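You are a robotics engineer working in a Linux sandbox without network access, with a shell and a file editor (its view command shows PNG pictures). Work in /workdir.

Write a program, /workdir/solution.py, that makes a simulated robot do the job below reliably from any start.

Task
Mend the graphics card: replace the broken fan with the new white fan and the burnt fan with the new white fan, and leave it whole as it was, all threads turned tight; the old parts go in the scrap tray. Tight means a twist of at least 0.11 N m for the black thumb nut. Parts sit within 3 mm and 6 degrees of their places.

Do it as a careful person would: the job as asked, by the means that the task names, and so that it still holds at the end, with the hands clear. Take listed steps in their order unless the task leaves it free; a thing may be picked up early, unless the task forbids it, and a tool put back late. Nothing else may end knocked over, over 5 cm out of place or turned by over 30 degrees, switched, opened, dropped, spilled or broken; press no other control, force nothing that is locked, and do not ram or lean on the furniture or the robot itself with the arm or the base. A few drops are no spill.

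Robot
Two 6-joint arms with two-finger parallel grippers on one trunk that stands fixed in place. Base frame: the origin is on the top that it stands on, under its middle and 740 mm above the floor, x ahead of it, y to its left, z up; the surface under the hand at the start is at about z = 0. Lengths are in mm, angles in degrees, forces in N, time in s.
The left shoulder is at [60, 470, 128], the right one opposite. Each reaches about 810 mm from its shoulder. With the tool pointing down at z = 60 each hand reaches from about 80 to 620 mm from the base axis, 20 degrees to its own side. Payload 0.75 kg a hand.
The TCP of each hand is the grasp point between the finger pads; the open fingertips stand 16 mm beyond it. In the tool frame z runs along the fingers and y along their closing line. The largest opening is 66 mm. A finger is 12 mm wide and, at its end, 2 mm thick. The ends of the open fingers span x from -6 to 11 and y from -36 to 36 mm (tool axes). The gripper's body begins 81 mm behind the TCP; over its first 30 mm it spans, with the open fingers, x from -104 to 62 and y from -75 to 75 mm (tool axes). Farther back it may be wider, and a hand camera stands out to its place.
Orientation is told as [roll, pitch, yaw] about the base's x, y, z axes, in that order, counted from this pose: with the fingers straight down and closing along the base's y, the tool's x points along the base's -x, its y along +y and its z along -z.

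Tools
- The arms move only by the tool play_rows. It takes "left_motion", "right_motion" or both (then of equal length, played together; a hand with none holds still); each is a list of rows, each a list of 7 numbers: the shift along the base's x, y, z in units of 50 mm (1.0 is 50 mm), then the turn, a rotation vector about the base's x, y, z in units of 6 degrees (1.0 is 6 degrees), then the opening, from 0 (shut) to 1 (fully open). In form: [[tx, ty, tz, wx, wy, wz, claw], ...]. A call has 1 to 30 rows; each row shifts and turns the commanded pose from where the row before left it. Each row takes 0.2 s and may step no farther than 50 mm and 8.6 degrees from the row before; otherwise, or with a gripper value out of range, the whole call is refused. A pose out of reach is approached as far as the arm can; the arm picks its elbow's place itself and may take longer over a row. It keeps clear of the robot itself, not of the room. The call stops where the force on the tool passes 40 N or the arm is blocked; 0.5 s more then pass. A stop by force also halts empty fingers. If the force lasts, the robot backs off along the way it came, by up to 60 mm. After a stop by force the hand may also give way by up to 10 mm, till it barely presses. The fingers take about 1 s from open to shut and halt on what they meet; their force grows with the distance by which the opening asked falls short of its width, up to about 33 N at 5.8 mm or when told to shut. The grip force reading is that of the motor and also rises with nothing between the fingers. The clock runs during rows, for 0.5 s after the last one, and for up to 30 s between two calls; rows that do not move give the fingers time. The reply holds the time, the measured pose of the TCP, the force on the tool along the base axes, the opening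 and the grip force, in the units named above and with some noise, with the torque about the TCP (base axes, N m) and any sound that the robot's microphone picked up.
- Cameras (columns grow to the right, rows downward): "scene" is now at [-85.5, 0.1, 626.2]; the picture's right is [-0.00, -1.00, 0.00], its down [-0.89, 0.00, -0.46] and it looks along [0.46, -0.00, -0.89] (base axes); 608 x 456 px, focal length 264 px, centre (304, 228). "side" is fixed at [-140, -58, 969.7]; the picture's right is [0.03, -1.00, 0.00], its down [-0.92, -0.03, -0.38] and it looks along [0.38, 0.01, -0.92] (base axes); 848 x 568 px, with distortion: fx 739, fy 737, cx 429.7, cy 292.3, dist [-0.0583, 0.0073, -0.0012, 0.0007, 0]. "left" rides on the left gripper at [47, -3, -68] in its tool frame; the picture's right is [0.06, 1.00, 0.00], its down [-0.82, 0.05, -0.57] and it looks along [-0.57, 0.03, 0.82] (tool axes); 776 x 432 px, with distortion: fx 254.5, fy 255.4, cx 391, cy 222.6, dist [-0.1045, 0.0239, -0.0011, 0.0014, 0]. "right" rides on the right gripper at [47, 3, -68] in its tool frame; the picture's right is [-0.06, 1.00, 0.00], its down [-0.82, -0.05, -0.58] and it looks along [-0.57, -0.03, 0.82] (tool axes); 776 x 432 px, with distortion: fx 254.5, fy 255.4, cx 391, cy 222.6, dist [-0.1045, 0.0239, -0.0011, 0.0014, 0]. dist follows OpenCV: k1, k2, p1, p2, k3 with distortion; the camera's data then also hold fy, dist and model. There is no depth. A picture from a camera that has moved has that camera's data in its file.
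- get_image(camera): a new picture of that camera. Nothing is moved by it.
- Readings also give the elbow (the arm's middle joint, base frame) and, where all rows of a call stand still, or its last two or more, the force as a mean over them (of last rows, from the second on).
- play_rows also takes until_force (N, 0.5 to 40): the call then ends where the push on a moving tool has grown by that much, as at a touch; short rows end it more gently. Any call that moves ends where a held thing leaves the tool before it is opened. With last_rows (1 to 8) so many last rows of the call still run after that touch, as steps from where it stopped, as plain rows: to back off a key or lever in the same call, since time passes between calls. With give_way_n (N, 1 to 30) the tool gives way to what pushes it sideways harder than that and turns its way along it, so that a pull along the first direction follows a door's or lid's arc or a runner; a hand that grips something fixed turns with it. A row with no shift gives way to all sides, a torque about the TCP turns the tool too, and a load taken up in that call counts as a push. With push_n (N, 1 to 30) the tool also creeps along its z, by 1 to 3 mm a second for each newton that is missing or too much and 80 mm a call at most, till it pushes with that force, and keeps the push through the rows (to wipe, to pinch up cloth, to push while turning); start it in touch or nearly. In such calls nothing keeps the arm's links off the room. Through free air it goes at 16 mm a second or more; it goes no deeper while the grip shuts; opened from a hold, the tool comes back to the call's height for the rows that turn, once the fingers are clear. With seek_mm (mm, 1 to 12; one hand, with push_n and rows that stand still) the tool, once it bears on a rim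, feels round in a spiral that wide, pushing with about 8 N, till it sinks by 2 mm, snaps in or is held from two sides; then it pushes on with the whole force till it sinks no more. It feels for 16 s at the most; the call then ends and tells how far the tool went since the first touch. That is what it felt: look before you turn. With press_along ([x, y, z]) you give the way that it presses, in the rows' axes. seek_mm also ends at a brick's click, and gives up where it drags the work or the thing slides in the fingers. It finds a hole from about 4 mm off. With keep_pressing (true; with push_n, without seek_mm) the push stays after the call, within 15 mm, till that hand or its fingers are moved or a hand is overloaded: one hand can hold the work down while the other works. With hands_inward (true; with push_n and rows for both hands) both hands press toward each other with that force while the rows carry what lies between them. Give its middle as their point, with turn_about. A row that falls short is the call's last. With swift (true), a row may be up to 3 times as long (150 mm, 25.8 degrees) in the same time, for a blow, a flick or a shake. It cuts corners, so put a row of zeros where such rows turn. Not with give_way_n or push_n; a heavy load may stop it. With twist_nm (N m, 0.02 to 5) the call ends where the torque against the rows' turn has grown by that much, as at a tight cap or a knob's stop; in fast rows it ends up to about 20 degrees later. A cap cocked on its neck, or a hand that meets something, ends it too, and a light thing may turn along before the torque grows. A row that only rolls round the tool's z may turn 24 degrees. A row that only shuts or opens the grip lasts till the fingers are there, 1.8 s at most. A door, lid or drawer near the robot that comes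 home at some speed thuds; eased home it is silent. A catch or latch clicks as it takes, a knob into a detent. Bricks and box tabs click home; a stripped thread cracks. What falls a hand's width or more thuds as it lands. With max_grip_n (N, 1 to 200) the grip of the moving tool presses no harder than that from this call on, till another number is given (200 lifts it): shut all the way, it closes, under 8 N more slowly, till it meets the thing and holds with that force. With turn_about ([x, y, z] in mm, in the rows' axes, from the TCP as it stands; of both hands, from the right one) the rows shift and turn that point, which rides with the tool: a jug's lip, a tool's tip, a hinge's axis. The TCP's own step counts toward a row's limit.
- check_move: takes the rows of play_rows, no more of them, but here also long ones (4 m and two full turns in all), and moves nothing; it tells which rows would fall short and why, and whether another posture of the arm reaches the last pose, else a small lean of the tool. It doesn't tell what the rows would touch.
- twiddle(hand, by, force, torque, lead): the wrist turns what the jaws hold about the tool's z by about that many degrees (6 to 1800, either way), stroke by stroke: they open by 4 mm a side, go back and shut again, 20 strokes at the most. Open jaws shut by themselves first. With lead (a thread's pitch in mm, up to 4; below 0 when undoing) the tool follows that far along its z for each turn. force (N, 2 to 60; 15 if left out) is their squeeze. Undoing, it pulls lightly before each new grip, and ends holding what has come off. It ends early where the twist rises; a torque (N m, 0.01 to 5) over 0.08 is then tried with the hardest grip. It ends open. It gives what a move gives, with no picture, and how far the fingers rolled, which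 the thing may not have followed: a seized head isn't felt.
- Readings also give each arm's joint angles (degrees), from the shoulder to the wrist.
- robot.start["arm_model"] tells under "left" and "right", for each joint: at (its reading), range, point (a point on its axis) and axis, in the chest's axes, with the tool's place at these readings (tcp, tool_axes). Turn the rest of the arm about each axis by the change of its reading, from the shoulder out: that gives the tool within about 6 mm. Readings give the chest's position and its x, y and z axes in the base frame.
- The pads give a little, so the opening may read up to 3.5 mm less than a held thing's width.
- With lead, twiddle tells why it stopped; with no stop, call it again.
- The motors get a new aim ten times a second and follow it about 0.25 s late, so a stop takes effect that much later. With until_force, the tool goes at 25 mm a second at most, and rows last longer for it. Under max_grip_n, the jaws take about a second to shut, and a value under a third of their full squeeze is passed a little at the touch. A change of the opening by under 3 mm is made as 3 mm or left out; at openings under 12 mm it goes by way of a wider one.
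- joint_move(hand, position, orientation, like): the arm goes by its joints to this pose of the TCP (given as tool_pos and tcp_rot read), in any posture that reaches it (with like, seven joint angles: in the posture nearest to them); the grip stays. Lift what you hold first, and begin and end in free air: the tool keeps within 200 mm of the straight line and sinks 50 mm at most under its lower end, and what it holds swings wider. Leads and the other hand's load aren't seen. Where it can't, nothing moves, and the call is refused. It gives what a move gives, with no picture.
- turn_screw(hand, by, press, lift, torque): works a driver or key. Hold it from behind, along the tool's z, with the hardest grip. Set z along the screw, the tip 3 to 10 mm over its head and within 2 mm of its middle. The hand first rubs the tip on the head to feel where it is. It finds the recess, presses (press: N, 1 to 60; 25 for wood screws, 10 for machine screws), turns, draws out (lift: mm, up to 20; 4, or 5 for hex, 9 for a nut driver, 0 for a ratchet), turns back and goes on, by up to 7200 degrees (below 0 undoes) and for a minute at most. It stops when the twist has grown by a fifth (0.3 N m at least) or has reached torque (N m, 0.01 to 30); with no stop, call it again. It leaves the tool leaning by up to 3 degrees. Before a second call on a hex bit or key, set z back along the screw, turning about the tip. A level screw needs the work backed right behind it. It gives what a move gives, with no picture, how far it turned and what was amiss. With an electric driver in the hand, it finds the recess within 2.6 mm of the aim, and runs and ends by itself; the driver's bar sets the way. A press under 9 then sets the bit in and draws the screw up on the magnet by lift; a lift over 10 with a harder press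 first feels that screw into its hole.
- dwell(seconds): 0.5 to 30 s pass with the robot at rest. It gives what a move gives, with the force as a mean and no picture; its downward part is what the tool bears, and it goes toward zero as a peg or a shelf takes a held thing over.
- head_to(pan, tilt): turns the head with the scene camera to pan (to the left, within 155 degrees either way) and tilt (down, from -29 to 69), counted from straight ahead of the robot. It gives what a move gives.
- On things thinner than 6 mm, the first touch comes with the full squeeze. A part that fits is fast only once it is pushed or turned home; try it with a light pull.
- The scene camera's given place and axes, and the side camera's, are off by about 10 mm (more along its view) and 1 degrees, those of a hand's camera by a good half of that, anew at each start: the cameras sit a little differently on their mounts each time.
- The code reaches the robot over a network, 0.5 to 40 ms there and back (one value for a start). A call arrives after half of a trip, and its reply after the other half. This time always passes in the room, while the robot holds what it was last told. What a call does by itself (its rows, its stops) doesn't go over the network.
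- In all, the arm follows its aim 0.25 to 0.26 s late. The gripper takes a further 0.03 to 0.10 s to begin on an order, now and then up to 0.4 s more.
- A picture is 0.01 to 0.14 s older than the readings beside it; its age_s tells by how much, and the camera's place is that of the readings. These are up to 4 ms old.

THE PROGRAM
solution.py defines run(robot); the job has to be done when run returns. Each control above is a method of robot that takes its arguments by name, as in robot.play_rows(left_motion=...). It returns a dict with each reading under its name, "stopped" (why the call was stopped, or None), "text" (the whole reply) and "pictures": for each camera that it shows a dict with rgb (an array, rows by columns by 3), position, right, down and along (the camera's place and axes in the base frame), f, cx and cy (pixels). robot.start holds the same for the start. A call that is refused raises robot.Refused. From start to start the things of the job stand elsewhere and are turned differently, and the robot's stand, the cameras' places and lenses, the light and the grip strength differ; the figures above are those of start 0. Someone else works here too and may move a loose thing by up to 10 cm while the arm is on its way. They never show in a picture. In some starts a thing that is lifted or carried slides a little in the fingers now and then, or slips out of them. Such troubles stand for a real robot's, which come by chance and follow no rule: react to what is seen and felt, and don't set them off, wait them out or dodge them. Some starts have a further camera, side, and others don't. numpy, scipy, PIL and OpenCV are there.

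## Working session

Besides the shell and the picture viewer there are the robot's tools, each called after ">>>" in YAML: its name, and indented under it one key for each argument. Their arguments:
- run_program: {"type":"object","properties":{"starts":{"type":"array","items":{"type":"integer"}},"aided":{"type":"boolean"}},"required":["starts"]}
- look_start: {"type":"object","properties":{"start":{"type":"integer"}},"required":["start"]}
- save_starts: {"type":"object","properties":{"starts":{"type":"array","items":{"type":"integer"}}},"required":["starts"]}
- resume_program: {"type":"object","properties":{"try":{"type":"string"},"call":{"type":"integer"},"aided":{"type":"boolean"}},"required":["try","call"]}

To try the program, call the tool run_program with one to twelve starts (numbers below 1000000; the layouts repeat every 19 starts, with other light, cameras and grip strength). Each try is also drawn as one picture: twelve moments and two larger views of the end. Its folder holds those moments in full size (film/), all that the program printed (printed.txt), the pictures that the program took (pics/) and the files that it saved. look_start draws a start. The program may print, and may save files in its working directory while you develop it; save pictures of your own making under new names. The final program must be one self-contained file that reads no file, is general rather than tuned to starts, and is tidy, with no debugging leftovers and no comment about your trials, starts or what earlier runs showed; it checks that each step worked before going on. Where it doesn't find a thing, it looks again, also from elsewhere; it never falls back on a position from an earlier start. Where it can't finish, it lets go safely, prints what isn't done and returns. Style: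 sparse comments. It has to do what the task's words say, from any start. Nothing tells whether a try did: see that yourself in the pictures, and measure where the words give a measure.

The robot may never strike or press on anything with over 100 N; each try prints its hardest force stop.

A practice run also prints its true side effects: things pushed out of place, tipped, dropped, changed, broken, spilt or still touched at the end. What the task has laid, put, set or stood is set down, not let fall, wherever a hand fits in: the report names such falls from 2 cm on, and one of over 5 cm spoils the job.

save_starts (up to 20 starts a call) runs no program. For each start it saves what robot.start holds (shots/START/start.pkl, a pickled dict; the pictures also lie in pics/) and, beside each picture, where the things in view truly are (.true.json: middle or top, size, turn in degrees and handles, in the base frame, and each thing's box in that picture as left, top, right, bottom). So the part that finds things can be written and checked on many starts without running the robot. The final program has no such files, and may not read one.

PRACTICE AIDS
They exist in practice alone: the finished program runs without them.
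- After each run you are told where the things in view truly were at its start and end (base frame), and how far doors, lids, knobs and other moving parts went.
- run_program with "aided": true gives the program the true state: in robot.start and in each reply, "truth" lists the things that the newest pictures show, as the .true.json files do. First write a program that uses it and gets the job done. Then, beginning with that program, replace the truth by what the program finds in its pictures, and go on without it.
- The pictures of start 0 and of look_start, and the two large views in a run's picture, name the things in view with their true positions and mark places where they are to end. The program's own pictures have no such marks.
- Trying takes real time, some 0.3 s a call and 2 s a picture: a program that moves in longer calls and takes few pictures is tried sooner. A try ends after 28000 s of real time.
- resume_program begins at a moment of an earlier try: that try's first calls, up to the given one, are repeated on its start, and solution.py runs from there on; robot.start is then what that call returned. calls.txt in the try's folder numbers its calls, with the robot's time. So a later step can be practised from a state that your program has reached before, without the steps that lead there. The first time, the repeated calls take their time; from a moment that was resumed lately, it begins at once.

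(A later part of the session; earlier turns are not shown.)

View /workdir/v/a.png

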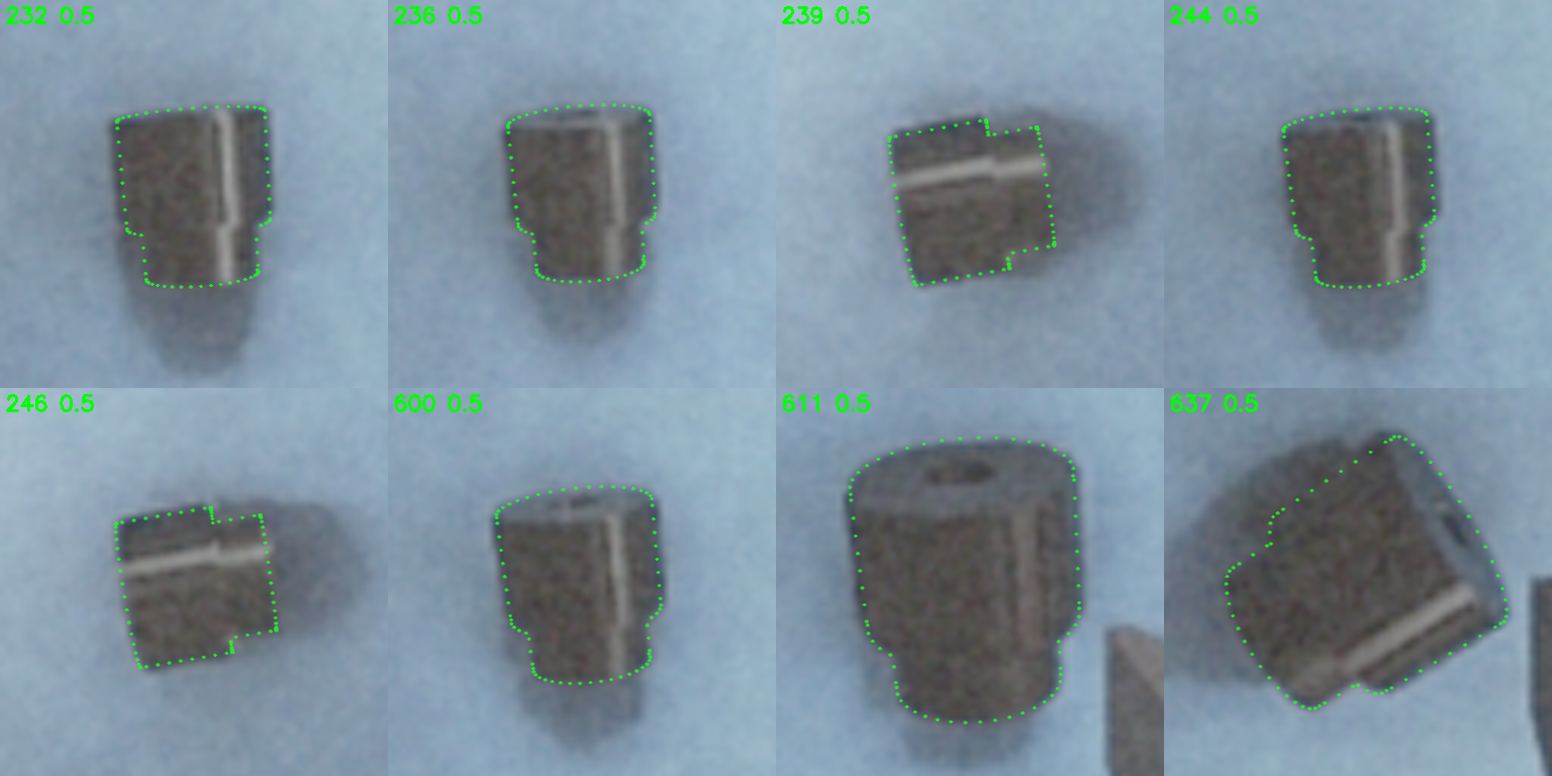

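```bash
cd /workdir; ls; wc -l src/*; cat build.py
```

```text
base.py
build.py
cams10.pkl
core.py
dev.py
dev2.py
dr.py
e1.py
ed.py
exp.py
exp_drop.py
exp_n.py
exp_p.py
exp_q.py
exp_r.py
exp_s.py
final_a.py
fing.pkl
fing1.py
fing2.py
fing3.pkl
fing3.py
kin.py
lg.py
nuts.pkl
o1.txt
o2.txt
ortho.py
pics
pics.py
runs
sheet.py
shots
show.py
slides.py
solution.py
src
src_030
src_037
src_054
src_062
start0
t1.py
t10.py
t11.py
t12.py
t13.py
t2.py
t3.py
t4.py
t5.py
t6.py
t7.py
t8.py
t9.py
tw.py
v
vis.py
  102 src/a_geom.py
  181 src/b_vision.py
  238 src/c_things.py
  485 src/d_arm.py
  714 src/e_job.py
  122 src/y_dev.py
 1842 total
import sys, glob
mode = sys.argv[1] if len(sys.argv) > 1 else 'dev'
s = ''.join(open(f).read() for f in sorted(glob.glob('/workdir/src/[a-x]_*.py')))
if mode == 'final': s = ''.join(l for l in s.splitlines(True) if not l.rstrip().endswith('#dev'))
else:
    s += open('/workdir/src/y_dev.py').read()
    if mode != 'dev': s += open(mode).read()
open('/workdir/solution.py', 'w').write(s); compile(s, 's', 'exec')
```

```bash
cd /workdir; cat src/a_geom.py src/b_vision.py
```

```text
"""Mends the graphics card: nuts and shroud off, two fans swapped, shroud and nuts on again.

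Lengths are in mm and angles in degrees. A thing's frame lies in the middle of its underside.
"""
import contextlib
import functools
import itertools

import cv2
import numpy as np
from scipy import linalg, ndimage
from scipy.spatial.transform import Rotation

DOWN = np.diag([-1., 1., -1.])
JOINTS = [0, 1, 3, 4, 5, 6]
WRIST = np.arange(6) > 2
TIP = 15.
HAND = 200.
REACH = 582.
TRAVEL_Z = 115.
MEETING = (200, 0, 250)
BENCH = np.mgrid[-120:420:4., -560:560:4.]
RED = np.float32([1, -.5, -.5])
SEATS = (-58, 0, 58)
STUDS = (-99, 99)
SEAT_Z, SHROUD_Z, NUT_Z, THREAD_Z = 48., 54., 63., 68.4


class Trouble(Exception):
    """A step did not work out."""


# ---------------------------------------------------------------- geometry

def rot(vector):
    return Rotation.from_rotvec(np.radians(vector)).as_matrix()


def pose(R, p):
    T = np.eye(4)
    T[:3, :3], T[:3, 3] = R, p
    return T


def inv(T):
    return pose(T[:3, :3].T, -T[:3, :3].T @ T[:3, 3])


def apply(T, points):
    return np.asarray(points, float) @ T[:3, :3].T + T[:3, 3]


def twist(x):
    return pose(rot(x[3:]), x[:3])


def flat(x, y, z=0., yaw=0.):
    return twist([x, y, z, 0, 0, yaw])


def up(T, by):
    return flat(0, 0, by) @ T


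def down(p, yaw=0., pitch=0.):
    return pose(rot([0, 0, yaw]) @ rot([0, pitch, 0]) @ DOWN, p)


def diff(A, B=np.eye(4)):
    turn = Rotation.from_matrix(A[:3, :3] @ B[:3, :3].T).as_rotvec()
    return np.r_[A[:3, 3] - B[:3, 3], np.degrees(turn)]


def heading(T):
    return np.degrees(np.arctan2(-T[0, 1], T[1, 1]))


def slant(T):
    return np.degrees(np.arccos(min(1., abs(T[2, 2]))))


def level(T):
    return flat(*T[:3, 3], heading(T))


def apart(A, B):
    return np.hypot(*(A - B)[:2, 3])


def wrap(angle, period=360.):
    return (angle + period / 2) % period - period / 2


def spiral(k, gap):
    return flat(*rot([0, 0, 137 * k])[0] * gap * np.sqrt(k))


def box(x, y, half_x, half_y):
    """Signed distance from a rectangle."""
    return np.maximum(abs(x) - half_x, abs(y) - half_y)


# ---------------------------------------------------------------- pictures

def sample(image, uv, border=cv2.BORDER_REPLICATE):
    uv = np.clip(uv, -1e4, 1e4).astype(np.float32)
    return cv2.remap(image, uv[..., 0], uv[..., 1], cv2.INTER_LINEAR, borderMode=border)


def ramp(x, low, high):
    return np.clip((x - low) / (high - low), 0, 1)


def redness(rgb):
    r, g, b = np.moveaxis(rgb, -1, 0)
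    return ramp((r - g - 1.5 * abs(g - b)) / (r + g + b + 30), .02, .12)


def blueness(rgb):
    return (rgb[..., 2] - rgb[..., 0]) / (rgb.sum(-1) + 30)


def brightness(rgb):
    return np.log(rgb.max(-1) + 15)


def dotness(rgb, step):
    """Small bright spots with dark all round: the screws in a fan's corners."""
    light = cv2.GaussianBlur(np.log(rgb.mean(-1) + 15), (0, 0), .5 / step)
    a = np.arange(-np.ceil(4 / step), np.ceil(4 / step) + 1) * step
    circle = abs(np.hypot(*np.meshgrid(a, a)) - 3.3) < step / 2
    return ramp(light - cv2.dilate(light, circle.astype(np.uint8)), 0, .25)


class View:
    def __init__(self, picture):
        self.rgb = np.asarray(picture['rgb'], np.float32)
        self.f = np.array([picture['f'], picture.get('fy', picture['f'])], float)
        self.c = np.array([picture['cx'], picture['cy']], float)
        self.dist = np.array(picture.get('dist', np.zeros(5)), float)
        axes = np.array([picture['right'], picture['down'], picture['along']]).T
        self.T = pose(Rotation.from_matrix(axes).as_matrix(), picture['position'])
        self.free = np.ones(self.rgb.shape[:2], np.float32)

    def darkness(self):
        """Without thin highlights."""
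        return -60 * cv2.morphologyEx(brightness(self.rgb), cv2.MORPH_OPEN, np.ones((5, 5), np.uint8))

    def project(self, P):
        z = np.maximum(P[..., 2], 1e-3)
        x, y = P[..., 0] / z, P[..., 1] / z
        k1, k2, p1, p2, k3 = self.dist
        r2 = np.minimum(x * x + y * y, 9)
        d = 1 + r2 * (k1 + r2 * (k2 + r2 * k3))
        return self.c + self.f * np.stack([x * d + 2 * p1 * x * y + p2 * (r2 + 2 * x * x),
                                           y * d + p1 * (r2 + 2 * y * y) + 2 * p2 * x * y], -1)

    def read(self, X, x, y, z):
        """Colours at points of the frame X, and whether they are in sight."""
        P = apply(X, np.stack(np.broadcast_arrays(x, y, z), -1))
        uv = self.project(P)
        return sample(self.rgb, uv), (sample(self.free, uv, cv2.BORDER_CONSTANT) > .99) & (P[..., 2] > 10)

    def hide(self, outline):
        mask = np.zeros(self.free.shape, np.uint8)
        cv2.fillPoly(mask, [np.round(np.clip(outline, -3000, 3000)).astype(np.int32)], 1)
        self.free[cv2.dilate(mask, np.ones((7, 7), np.uint8)) > 0] = 0

    def normals(self, X, E):
        P = apply(X, E[:, :3])
        uv = self.project(P)
        along = self.project(P + .2 * E[:, 3:6] @ X[:3, :3].T) - uv
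        along /= np.linalg.norm(along, axis=1)[:, None] + 1e-9
        across = along[:, ::-1] * [1, -1]
        outward = self.project(P + .2 * E[:, 6:9] @ X[:3, :3].T) - uv
        return uv, across * np.where((across * outward).sum(1) < 0, -1, 1)[:, None], along


# Edge points are rows of place, direction and outward normal.

def line(a, b, normal, step=3.):
    a, b = np.array(a, float), np.array(b, float)
    length = np.linalg.norm(b - a)
    n = max(1, round(length / step))
    places = a + (np.arange(n)[:, None] + .5) / n * (b - a)
    return np.hstack([places, np.tile((b - a) / length, (n, 1)), np.tile(normal, (n, 1))])


def ring(centre, radius, sign=1, n=36):
    a = np.arange(n) * 2 * np.pi / n
    out = np.c_[np.cos(a), np.sin(a), 0 * a]
    return np.hstack([centre + radius * out, np.cross([0, 0, 1], out), sign * out])


def moved(T, E):
    return np.hstack([apply(T, E[:, :3]), E[:, 3:6] @ T[:3, :3].T, E[:, 6:] @ T[:3, :3].T])


def facing(X, E):
    return ((inv(X)[:3, 3] - E[:, :3]) * E[:, 6:]).sum(1)


def silhouette(X, half_x, half_y, top, corner):
    """Outline of a box: its top edges, and its bottom edges on the sides that face the camera."""
    x, y = half_x - corner, half_y - corner
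    E = np.vstack([line([-x, s * half_y, top], [x, s * half_y, top], [0, s, 0]) for s in (-1, 1)]
                  + [line([s * half_x, -y, top], [s * half_x, y, top], [s, 0, 0]) for s in (-1, 1)])
    E[facing(X, E) > 0, 2] = 0
    return E


def steepest(channel, uv, across, along, reach):
    """Offset and slope of the steepest fall of the channel along each normal."""
    d = np.arange(-reach - 1.5, reach + 1.51, .5)
    profile = sum(sample(channel, uv[:, None] + d[:, None] * across[:, None] + k * along[:, None]) for k in (-1, 0, 1))
    slope = -ndimage.gaussian_filter1d(profile, 1.5, axis=1, order=1, mode='nearest') * 2 / 3
    score = slope * np.exp(-.5 * (d / (reach + 1)) ** 2)
    score[:, 1:-1] *= (slope[:, 1:-1] >= slope[:, 2:]) & (slope[:, 1:-1] >= slope[:, :-2])
    k, i = np.arange(len(uv)), score[:, 2:-2].argmax(1) + 2
    a, b, c = slope[k, i - 1], slope[k, i], slope[k, i + 1]
    return d[i] + .25 * np.clip((a - c) / np.minimum(a - 2 * b + c, -1e-6), -1, 1), b * (score[k, i] > 0)


def fit(view, place, edges, P, reaches, x):
    """Fits the model's pose in the camera, place(x), to the picture from x on; the prior is 0 with covariance P.

    Returns x, its covariance, the number of edge points found and their share of those in sight.
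    """
    prior = np.linalg.inv(P)
    for reach in reaches:
        X = place(x)
        parts, in_sight = [], 0
        for channel, E in edges(view, X):
            uv, across, along = view.normals(X, E)
            seen = view.read(X, *E[None, :, :3].transpose(2, 0, 1))[1][0]
            d, slope = steepest(channel, uv, across, along, reach)
            parts.append(np.hstack([E[:, :3], uv + across * d[:, None], across])[seen & (slope > 2.5)])
            in_sight += seen.sum()
        points, found, across = np.hsplit(np.vstack(parts), [3, 5])
        if len(points) < 8:
            return x, P, 0, 0.

        def residual(x):
            return ((view.project(apply(place(x), points)) - found) * across).sum(1)

        r = residual(x)
        J = np.array([(residual(x + d) - r) * 100 for d in np.eye(len(x)) * .01]).T
        dx = np.zeros(len(x))
        for scale in np.geomspace(max(reach / 2, .6), max(reach / 8, .5), 6):
            w = (1 + ((r + J @ dx) / scale) ** 2) ** -1.5 / max(.8, reach / 3) ** 2
            H = J.T @ (w[:, None] * J) + prior
            dx = -np.linalg.solve(H, J.T @ (w * r) + prior @ x)
        x = x + dx
    good = int((abs(residual(x)) < 1).sum())
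    return x, np.linalg.inv(H), good, good / in_sight


def match(view, X, pattern, span, turns, step, in_sight=.25):
    """Slides and turns a pattern in the frame X; returns its best places as (score, pose in that frame)."""
    top, radius, evidence, template = pattern
    k, n = int(np.ceil(radius / step)), int(span / step)
    grid = np.arange(-n - k, n + k + 1) * step
    rgb, seen = view.read(X, grid[:, None], grid, top)
    seen = seen.astype(np.float32)
    shown = evidence(rgb, step).astype(np.float32) * seen
    x, y = np.meshgrid(grid[n:-n], grid[n:-n], indexing='ij')
    scores = []
    for turn in np.radians(turns):
        weights = template(x * np.cos(turn) + y * np.sin(turn), y * np.cos(turn) - x * np.sin(turn))
        score = 0
        for sign in (1, -1):
            mask = (weights * sign > 0).astype(np.float32)
            if mask.any():
                total, share = (cv2.matchTemplate(m, mask / mask.sum(), cv2.TM_CCORR) for m in (shown, seen))
                score = score + np.where(share > in_sight, sign * total / np.maximum(share, .25), -9) - .15 * (1 - share)
        scores.append(score)
    best, turn = np.max(scores, 0), np.asarray(turns)[np.argmax(scores, 0)]
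    peaks = np.argwhere((best == ndimage.maximum_filter(best, k | 1)) & (best > 0))
    found = [(best[i, j], flat((i - n) * step, (j - n) * step, 0, turn[i, j])) for i, j in peaks]
    return sorted(found, key=lambda item: -item[0])
```

```bash
cd /workdir; cat src/c_things.py
```

```text
# ---------------------------------------------------------------- the things

def band(distance, inner, outer):
    """Template: 1 inside a shape and -1 in a band round it."""
    return 1. * (distance < 0) - ((distance > inner) & (distance < outer))


def screw_edges(view, fans):
    E = np.vstack([ring([x, y, 12], 1.9, 1, 10) for x in (-20.5, 20.5) for y in (-20.5, 20.5)])
    return view.rgb.mean(2), np.vstack([moved(T, E) for T in fans])


def screw_template(x, y):
    return 1. * (np.hypot(abs(x) - 20.5, abs(y) - 20.5) < 1.2)


class Thing:
    """near and far: patterns for a hand's camera and the head's, as (height, radius, evidence, template).

    home is a part's pose in the card's frame, and like_turn the angle between its possible grips.
    """
    period, like_turn, step, turn_step, turn_limit = 180, 180, 2., 2, 25
    spread, fallen_spread = (20, 20, 1.5, .3, .3, 10), (20, 20, 20, 10, 10, 10)
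    starts, reaches = [(0, 0)], (12, 8, 5, 3, 2)
    least, least_share, likeness, in_sight = 50, .7, .55, .25
    play, reaches_held, least_held = (3, .5, 3, .7, 5, .7), (10, 6, 3, 2), 40
    faces, attitudes, heights = (False, True), [np.eye(4)], []
    pad, room, shifts, scrap, fell_from = 3, 14, [0], False, 0

    def __init__(self, name, home=None, seated=True):
        self.name, self.home, self.seated = name, home, seated and home is not None
        self.T, self.fallen, self.overturned, self.handled, self.failed_grips = None, False, False, False, []

    @property
    def far(self):
        return self.near

    def trust(self, view, X):
        return .2 if self.overturned else 1

    def turns(self, limit):
        n = int(min(limit, self.period / 2) / self.turn_step)
        return np.arange(-n, n + 1) * self.turn_step

    def grip(self, yaw, pitch=0, shift=0, rise=0):
        """The tool's pose in the thing's frame when it holds the thing."""
        return flat(0, 0, 0, yaw) @ down([shift, 0, self.grip_z + rise + abs(pitch) / 25], 0, pitch) @ flat(-self.pad, 0, -TIP)

    def lose(self, T):
        self.T, self.seated, self.fallen, self.fell_from = flat(*T[:2, 3], 0, heading(T)), False, True, T[2, 3]

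    def landings(self):
        """Rounds of guesses at a fallen thing's height and tilt: flat, then propped up; or aloft in the other hand."""
        if slant(self.T) > 60:
            return [[self.T @ flat(0, 0, z) for z in (-12, 0, 12)]]
        tilts = [rot(angle * axis) for angle in (14, 28) for axis in ring(0, 1, n=8)[:, :3]]
        return [[pose(R, [*self.T[:2, 3], z]) @ flat(0, 0, 0, heading(self.T)) for R in turns for z in heights]
                for turns, heights in (([np.eye(3)], range(0, 76, 12)), (tilts, (4, 14, 54, 66)))]


class Shroud(Thing):
    size, width, grip_z = (108, 29, 9), 58, 1.8
    shifts, attitudes = [0, -30, 30, -60, 60, -90, 90], [twist([0, 0, 0, lean, 0, 0]) for lean in (0, -20, 20)]
    near = (9, 125, lambda rgb, step: redness(rgb),
            lambda x, y: band(np.maximum(box(x, y, 107, 28), 23 - np.hypot(np.minimum(abs(x), abs(abs(x) - 58)), y)), 3, 12))

    def edges(self, view, X):
        z = 2.5 if self.overturned else 9
        E = np.vstack([line([s * 108, a, z], [s * 108, a + 13, z], [s, 0, 0]) for s in (-1, 1) for a in (-25, 12)]
                      + [ring([x, 0, z], 22, -1) for x in SEATS])
        sides = silhouette(X, 108, 29, 9, 4)
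        return [(view.rgb @ RED, np.vstack([sides[sides[:, 7] != 0], E[facing(X, E) < 3]]))]

    def trust(self, view, X):
        """Overturned, it shows the shaded insides of its walls as grooves."""
        grooved = False
        for side in (-1, 1):
            rgb, seen = view.read(X, np.array([[-90, -85, -32, -26, 26, 32, 85, 90]]).T, side * np.arange(17, 31), 9)
            red = (rgb @ RED)[seen.all(1)].sum(0)
            banks = np.minimum(np.maximum.accumulate(red), np.maximum.accumulate(red[::-1])[::-1])
            grooved |= (banks - red).max() > .06 * red.max()
        return 1 if grooved == self.overturned else .2


class Fan(Thing):
    """Seen by the four screws in its top or, when overturned, by its outline and struts."""
    size, width, grip_z, shifts = (25, 25, 12), 50, 3.5, [0, -14, 14]
    period, like_turn, turn_limit, in_sight = 90, 90, 45, .6
    spread = (20, 20, 4, 1.5, 1.5, 10)
    reaches_held, least_held = (8, 5, 3, 2), 18
    least = property(lambda self: 40 if self.overturned else 24)
    least_share = property(lambda self: .8 if self.overturned else .7)
    likeness = property(lambda self: .4 if self.scrap else .6)
    step = property(lambda self: 1.5 if self.overturned else .7)
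    turn_step = property(lambda self: 6 if self.overturned else 3)
    reaches = property(lambda self: (8, 6, 4, 3, 2, 2) if self.overturned else (4, 3, 2, 2))

    @property
    def near(self):
        if not self.overturned:
            return 12, 32, dotness, screw_template
        return (12, 46, lambda rgb, step: -brightness(rgb),
                lambda x, y: band(box(x, y, 24, 24), 4, 9) * (np.hypot(x, y) > 22) - (not self.scrap) * (np.hypot(x, y) < 19))

    @property
    def far(self):
        if not self.scrap:
            return 12, 30, lambda rgb, step: np.log(rgb.min(-1) + 15) / 1.5, lambda x, y: band(np.hypot(x, y) - 13, 9, 14)
        return 8, 46, lambda rgb, step: -brightness(rgb), lambda x, y: band(np.hypot(x, y) - 27, 10, 18) * (np.hypot(x, y) > 12)

    def edges(self, view, X):
        if not self.overturned:
            return [screw_edges(view, [np.eye(4)])]
        strut = np.vstack([line([2.5, s * 1.5, 12], [17.5, s * 1.5, 12], [0, s, 0], 2.5) for s in (-1, 1)])
        struts = [moved(flat(0, 0, 0, angle), strut) for angle in range(0, 360, 90) if not self.scrap]
        return [(-40 * brightness(view.rgb), np.vstack([silhouette(X, *self.size, 2), *struts]))]


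def around(view, X, radii, z):
    a = np.radians(np.arange(0, 360, 5.))
    r = np.array(radii, float)[:, None]
    return (a,) + view.read(X, r * np.cos(a), r * np.sin(a), z)


def printed(view, X):
    """Whether the place lies on white paper, such as the leaflet with its pictures of parts."""
    blue = blueness(view.rgb)
    bench = np.median(view.rgb[blue > np.median(blue)].min(-1))
    return (around(view, X, [50, 70, 90], 0)[1].min(-1) > 2 * bench).mean() > .35


def hub_colour(view, X):
    return np.median(around(view, X, [7.5], 11.5)[1][0], 0)


def blade_phase(view, X):
    """Direction of one of the seven blades, in the fan's frame."""
    a, rgb, _ = around(view, X, [13, 15, 17, 19], 7)
    light = np.clip(rgb.mean(-1) / np.percentile(rgb.mean(-1), 50), 0, 1).mean(0)
    return np.degrees(np.angle((light * np.exp(7j * a)).sum())) / 7


class Nut(Thing):
    """A knurled head on a narrower neck. Half overturned, it lies on its side with the head toward x."""
    size, width, faces = (9, 9, 18), 18, (0, .5, 1)
    period, step, room, turned = 0, 1., 13, 0
    reaches, least, least_share, likeness = (5, 3, 2, 2), 18, .6, .85
    play, reaches_held, least_held = (2, .3, 2, .3, .5, .3), (8, 5, 3, 2), 8
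    near = (13, 22, lambda rgb, step: -brightness(rgb), lambda x, y: band(np.hypot(x, y) - 8, 6, 12))
    lying = property(lambda self: self.overturned == .5)
    like_turn = property(lambda self: 90 if self.lying else 15)
    pad = property(lambda self: 3 if self.overturned else 0)
    grip_z = property(lambda self: 3.5 if self.overturned else 6.5)
    spread = property(lambda self: (20, 20, 2, .05, .05, 20 if self.lying else .05))
    fallen_spread = property(lambda self: (20, 20, 8, *self.spread[3:]))
    attitudes = property(lambda self: [flat(0, 0, 0, yaw) for yaw in range(0, 360, 30 if self.lying else 360)])

    @property
    def starts(self):
        return [(0, 0), *ring(0, 4.5, n=6)[:, :2], *ring(0, 9, n=12)[:, :2]][:7 if self.lying else None]

    def landings(self):
        return [[flat(*self.T[:2, 3], z) for z in (0, 66)]]

    def edges(self, view, X):
        """Those points of its rims and flanks past which the camera has a free view."""
        body = twist([0, 0, 9, 0, 180 * self.overturned, 0]) @ flat(0, 0, -9)
        eye, E = inv(X @ body)[:3, 3], []
        for radius, low, high in ((7, 0, 6), (8.8, 6, 18)):
            E += [ring([0, 0, z], radius) + np.eye(9)[8] * sign for z, sign in ((low, -1), (high, 1))]
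            aside = np.arccos(radius / max(radius, np.hypot(*eye[:2])))
            E += [moved(flat(0, 0, 0, np.degrees(np.arctan2(eye[1], eye[0]) + angle)),
                        line([radius, 0, low], [radius, 0, high], [1, 0, 0], 1.5)) for angle in (-aside, aside)]
        E = np.vstack(E)
        beside = E[:, :3] + .12 * E[:, 6:]
        rays = (beside - eye) / np.linalg.norm(beside - eye, axis=1)[:, None]
        x, y, z = (beside + np.arange(-20, 20, .4)[:, None, None] * rays).T
        hidden = ((np.hypot(x, y) < np.where(z < 6, 7, 8.8)) & (abs(z - 9) < 9)).any(1)
        return [(view.darkness, moved(body, E[~hidden]))]

    def trust(self, view, X):
        """How dark it is just inside its outline, against just outside."""
        uv, across, _ = view.normals(X, self.edges(view, X)[0][1])
        contrast = sample(view.darkness, (uv - 1.2 * across)[None]) - sample(view.darkness, (uv + 1.2 * across)[None])
        return max(.01, np.clip(contrast, -30, 30).mean()) ** 2 / len(uv)


class Tray(Thing):
    size = (85, 55, 28)
    reaches = (24, 12, 8, 5, 3, 2)
    near = (14, 122, lambda rgb, step: redness(rgb), lambda x, y: band(box(x, y, 82, 52), 8, 20))

    def edges(self, view, X):
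        return [(100 * redness(view.rgb), silhouette(X, *self.size, 8))]


class Card(Thing):
    """The card in its clamp, seen by its shroud or, when that is off, by the fans in their seats."""
    size = (145, 60, 81)
    spread, heights = (20, 20, .1, .03, .03, 10), (-9, -6, -3, 3, 6, 9)

    def __init__(self):
        super().__init__('graphics card')
        self.shroud = Shroud('shroud', flat(0, 0, SHROUD_Z))
        self.nuts = [Nut('thumb nut', flat(x, 0, NUT_Z)) for x in STUDS]
        self.fans = [Fan('fan', flat(x, 0, SEAT_Z)) for x in SEATS]

    parts = property(lambda self: [self.shroud, *self.nuts, *self.fans])
    seats = property(lambda self: [fan.home for fan in self.fans if fan.seated])
    covered = property(lambda self: self.shroud.seated)
    step = property(lambda self: 2. if self.covered else .8)
    turn_step = property(lambda self: 2 if self.covered else 1)
    reaches = property(lambda self: (16, 10, 6, 3, 2) if self.covered else (4, 3, 2, 2))
    least = property(lambda self: 40 if self.covered else 30)
    likeness = property(lambda self: .55 if self.covered else .8)

    @property
    def near(self):
        if self.covered:
            return (NUT_Z,) + Shroud.near[1:]
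        return SEAT_Z + 12, 86, dotness, lambda x, y: sum(screw_template(x - seat[0, 3], y) for seat in self.seats)

    @property
    def far(self):
        if self.covered:
            return self.near
        return (SEAT_Z, 140, lambda rgb, step: ramp(-blueness(rgb), -.1, -.02) - redness(rgb),
                lambda x, y: band(box(x, y, 105, 26), 16, 30))

    def edges(self, view, X):
        if self.covered:
            return [(channel, moved(self.shroud.home, E)) for channel, E in self.shroud.edges(view, X @ self.shroud.home)]
        side = line([-2.4, 5, 60], [2.4, 5, 60], [0, 1, 0], 1.2)
        E = np.vstack([moved(flat(x, 0, 0, a), side) for x in STUDS for a in range(0, 360, 60)])
        brass = view.rgb @ np.float32([.5, .5, -1])
        return [screw_edges(view, self.seats), (brass, E[facing(X, E) < 0])]
```

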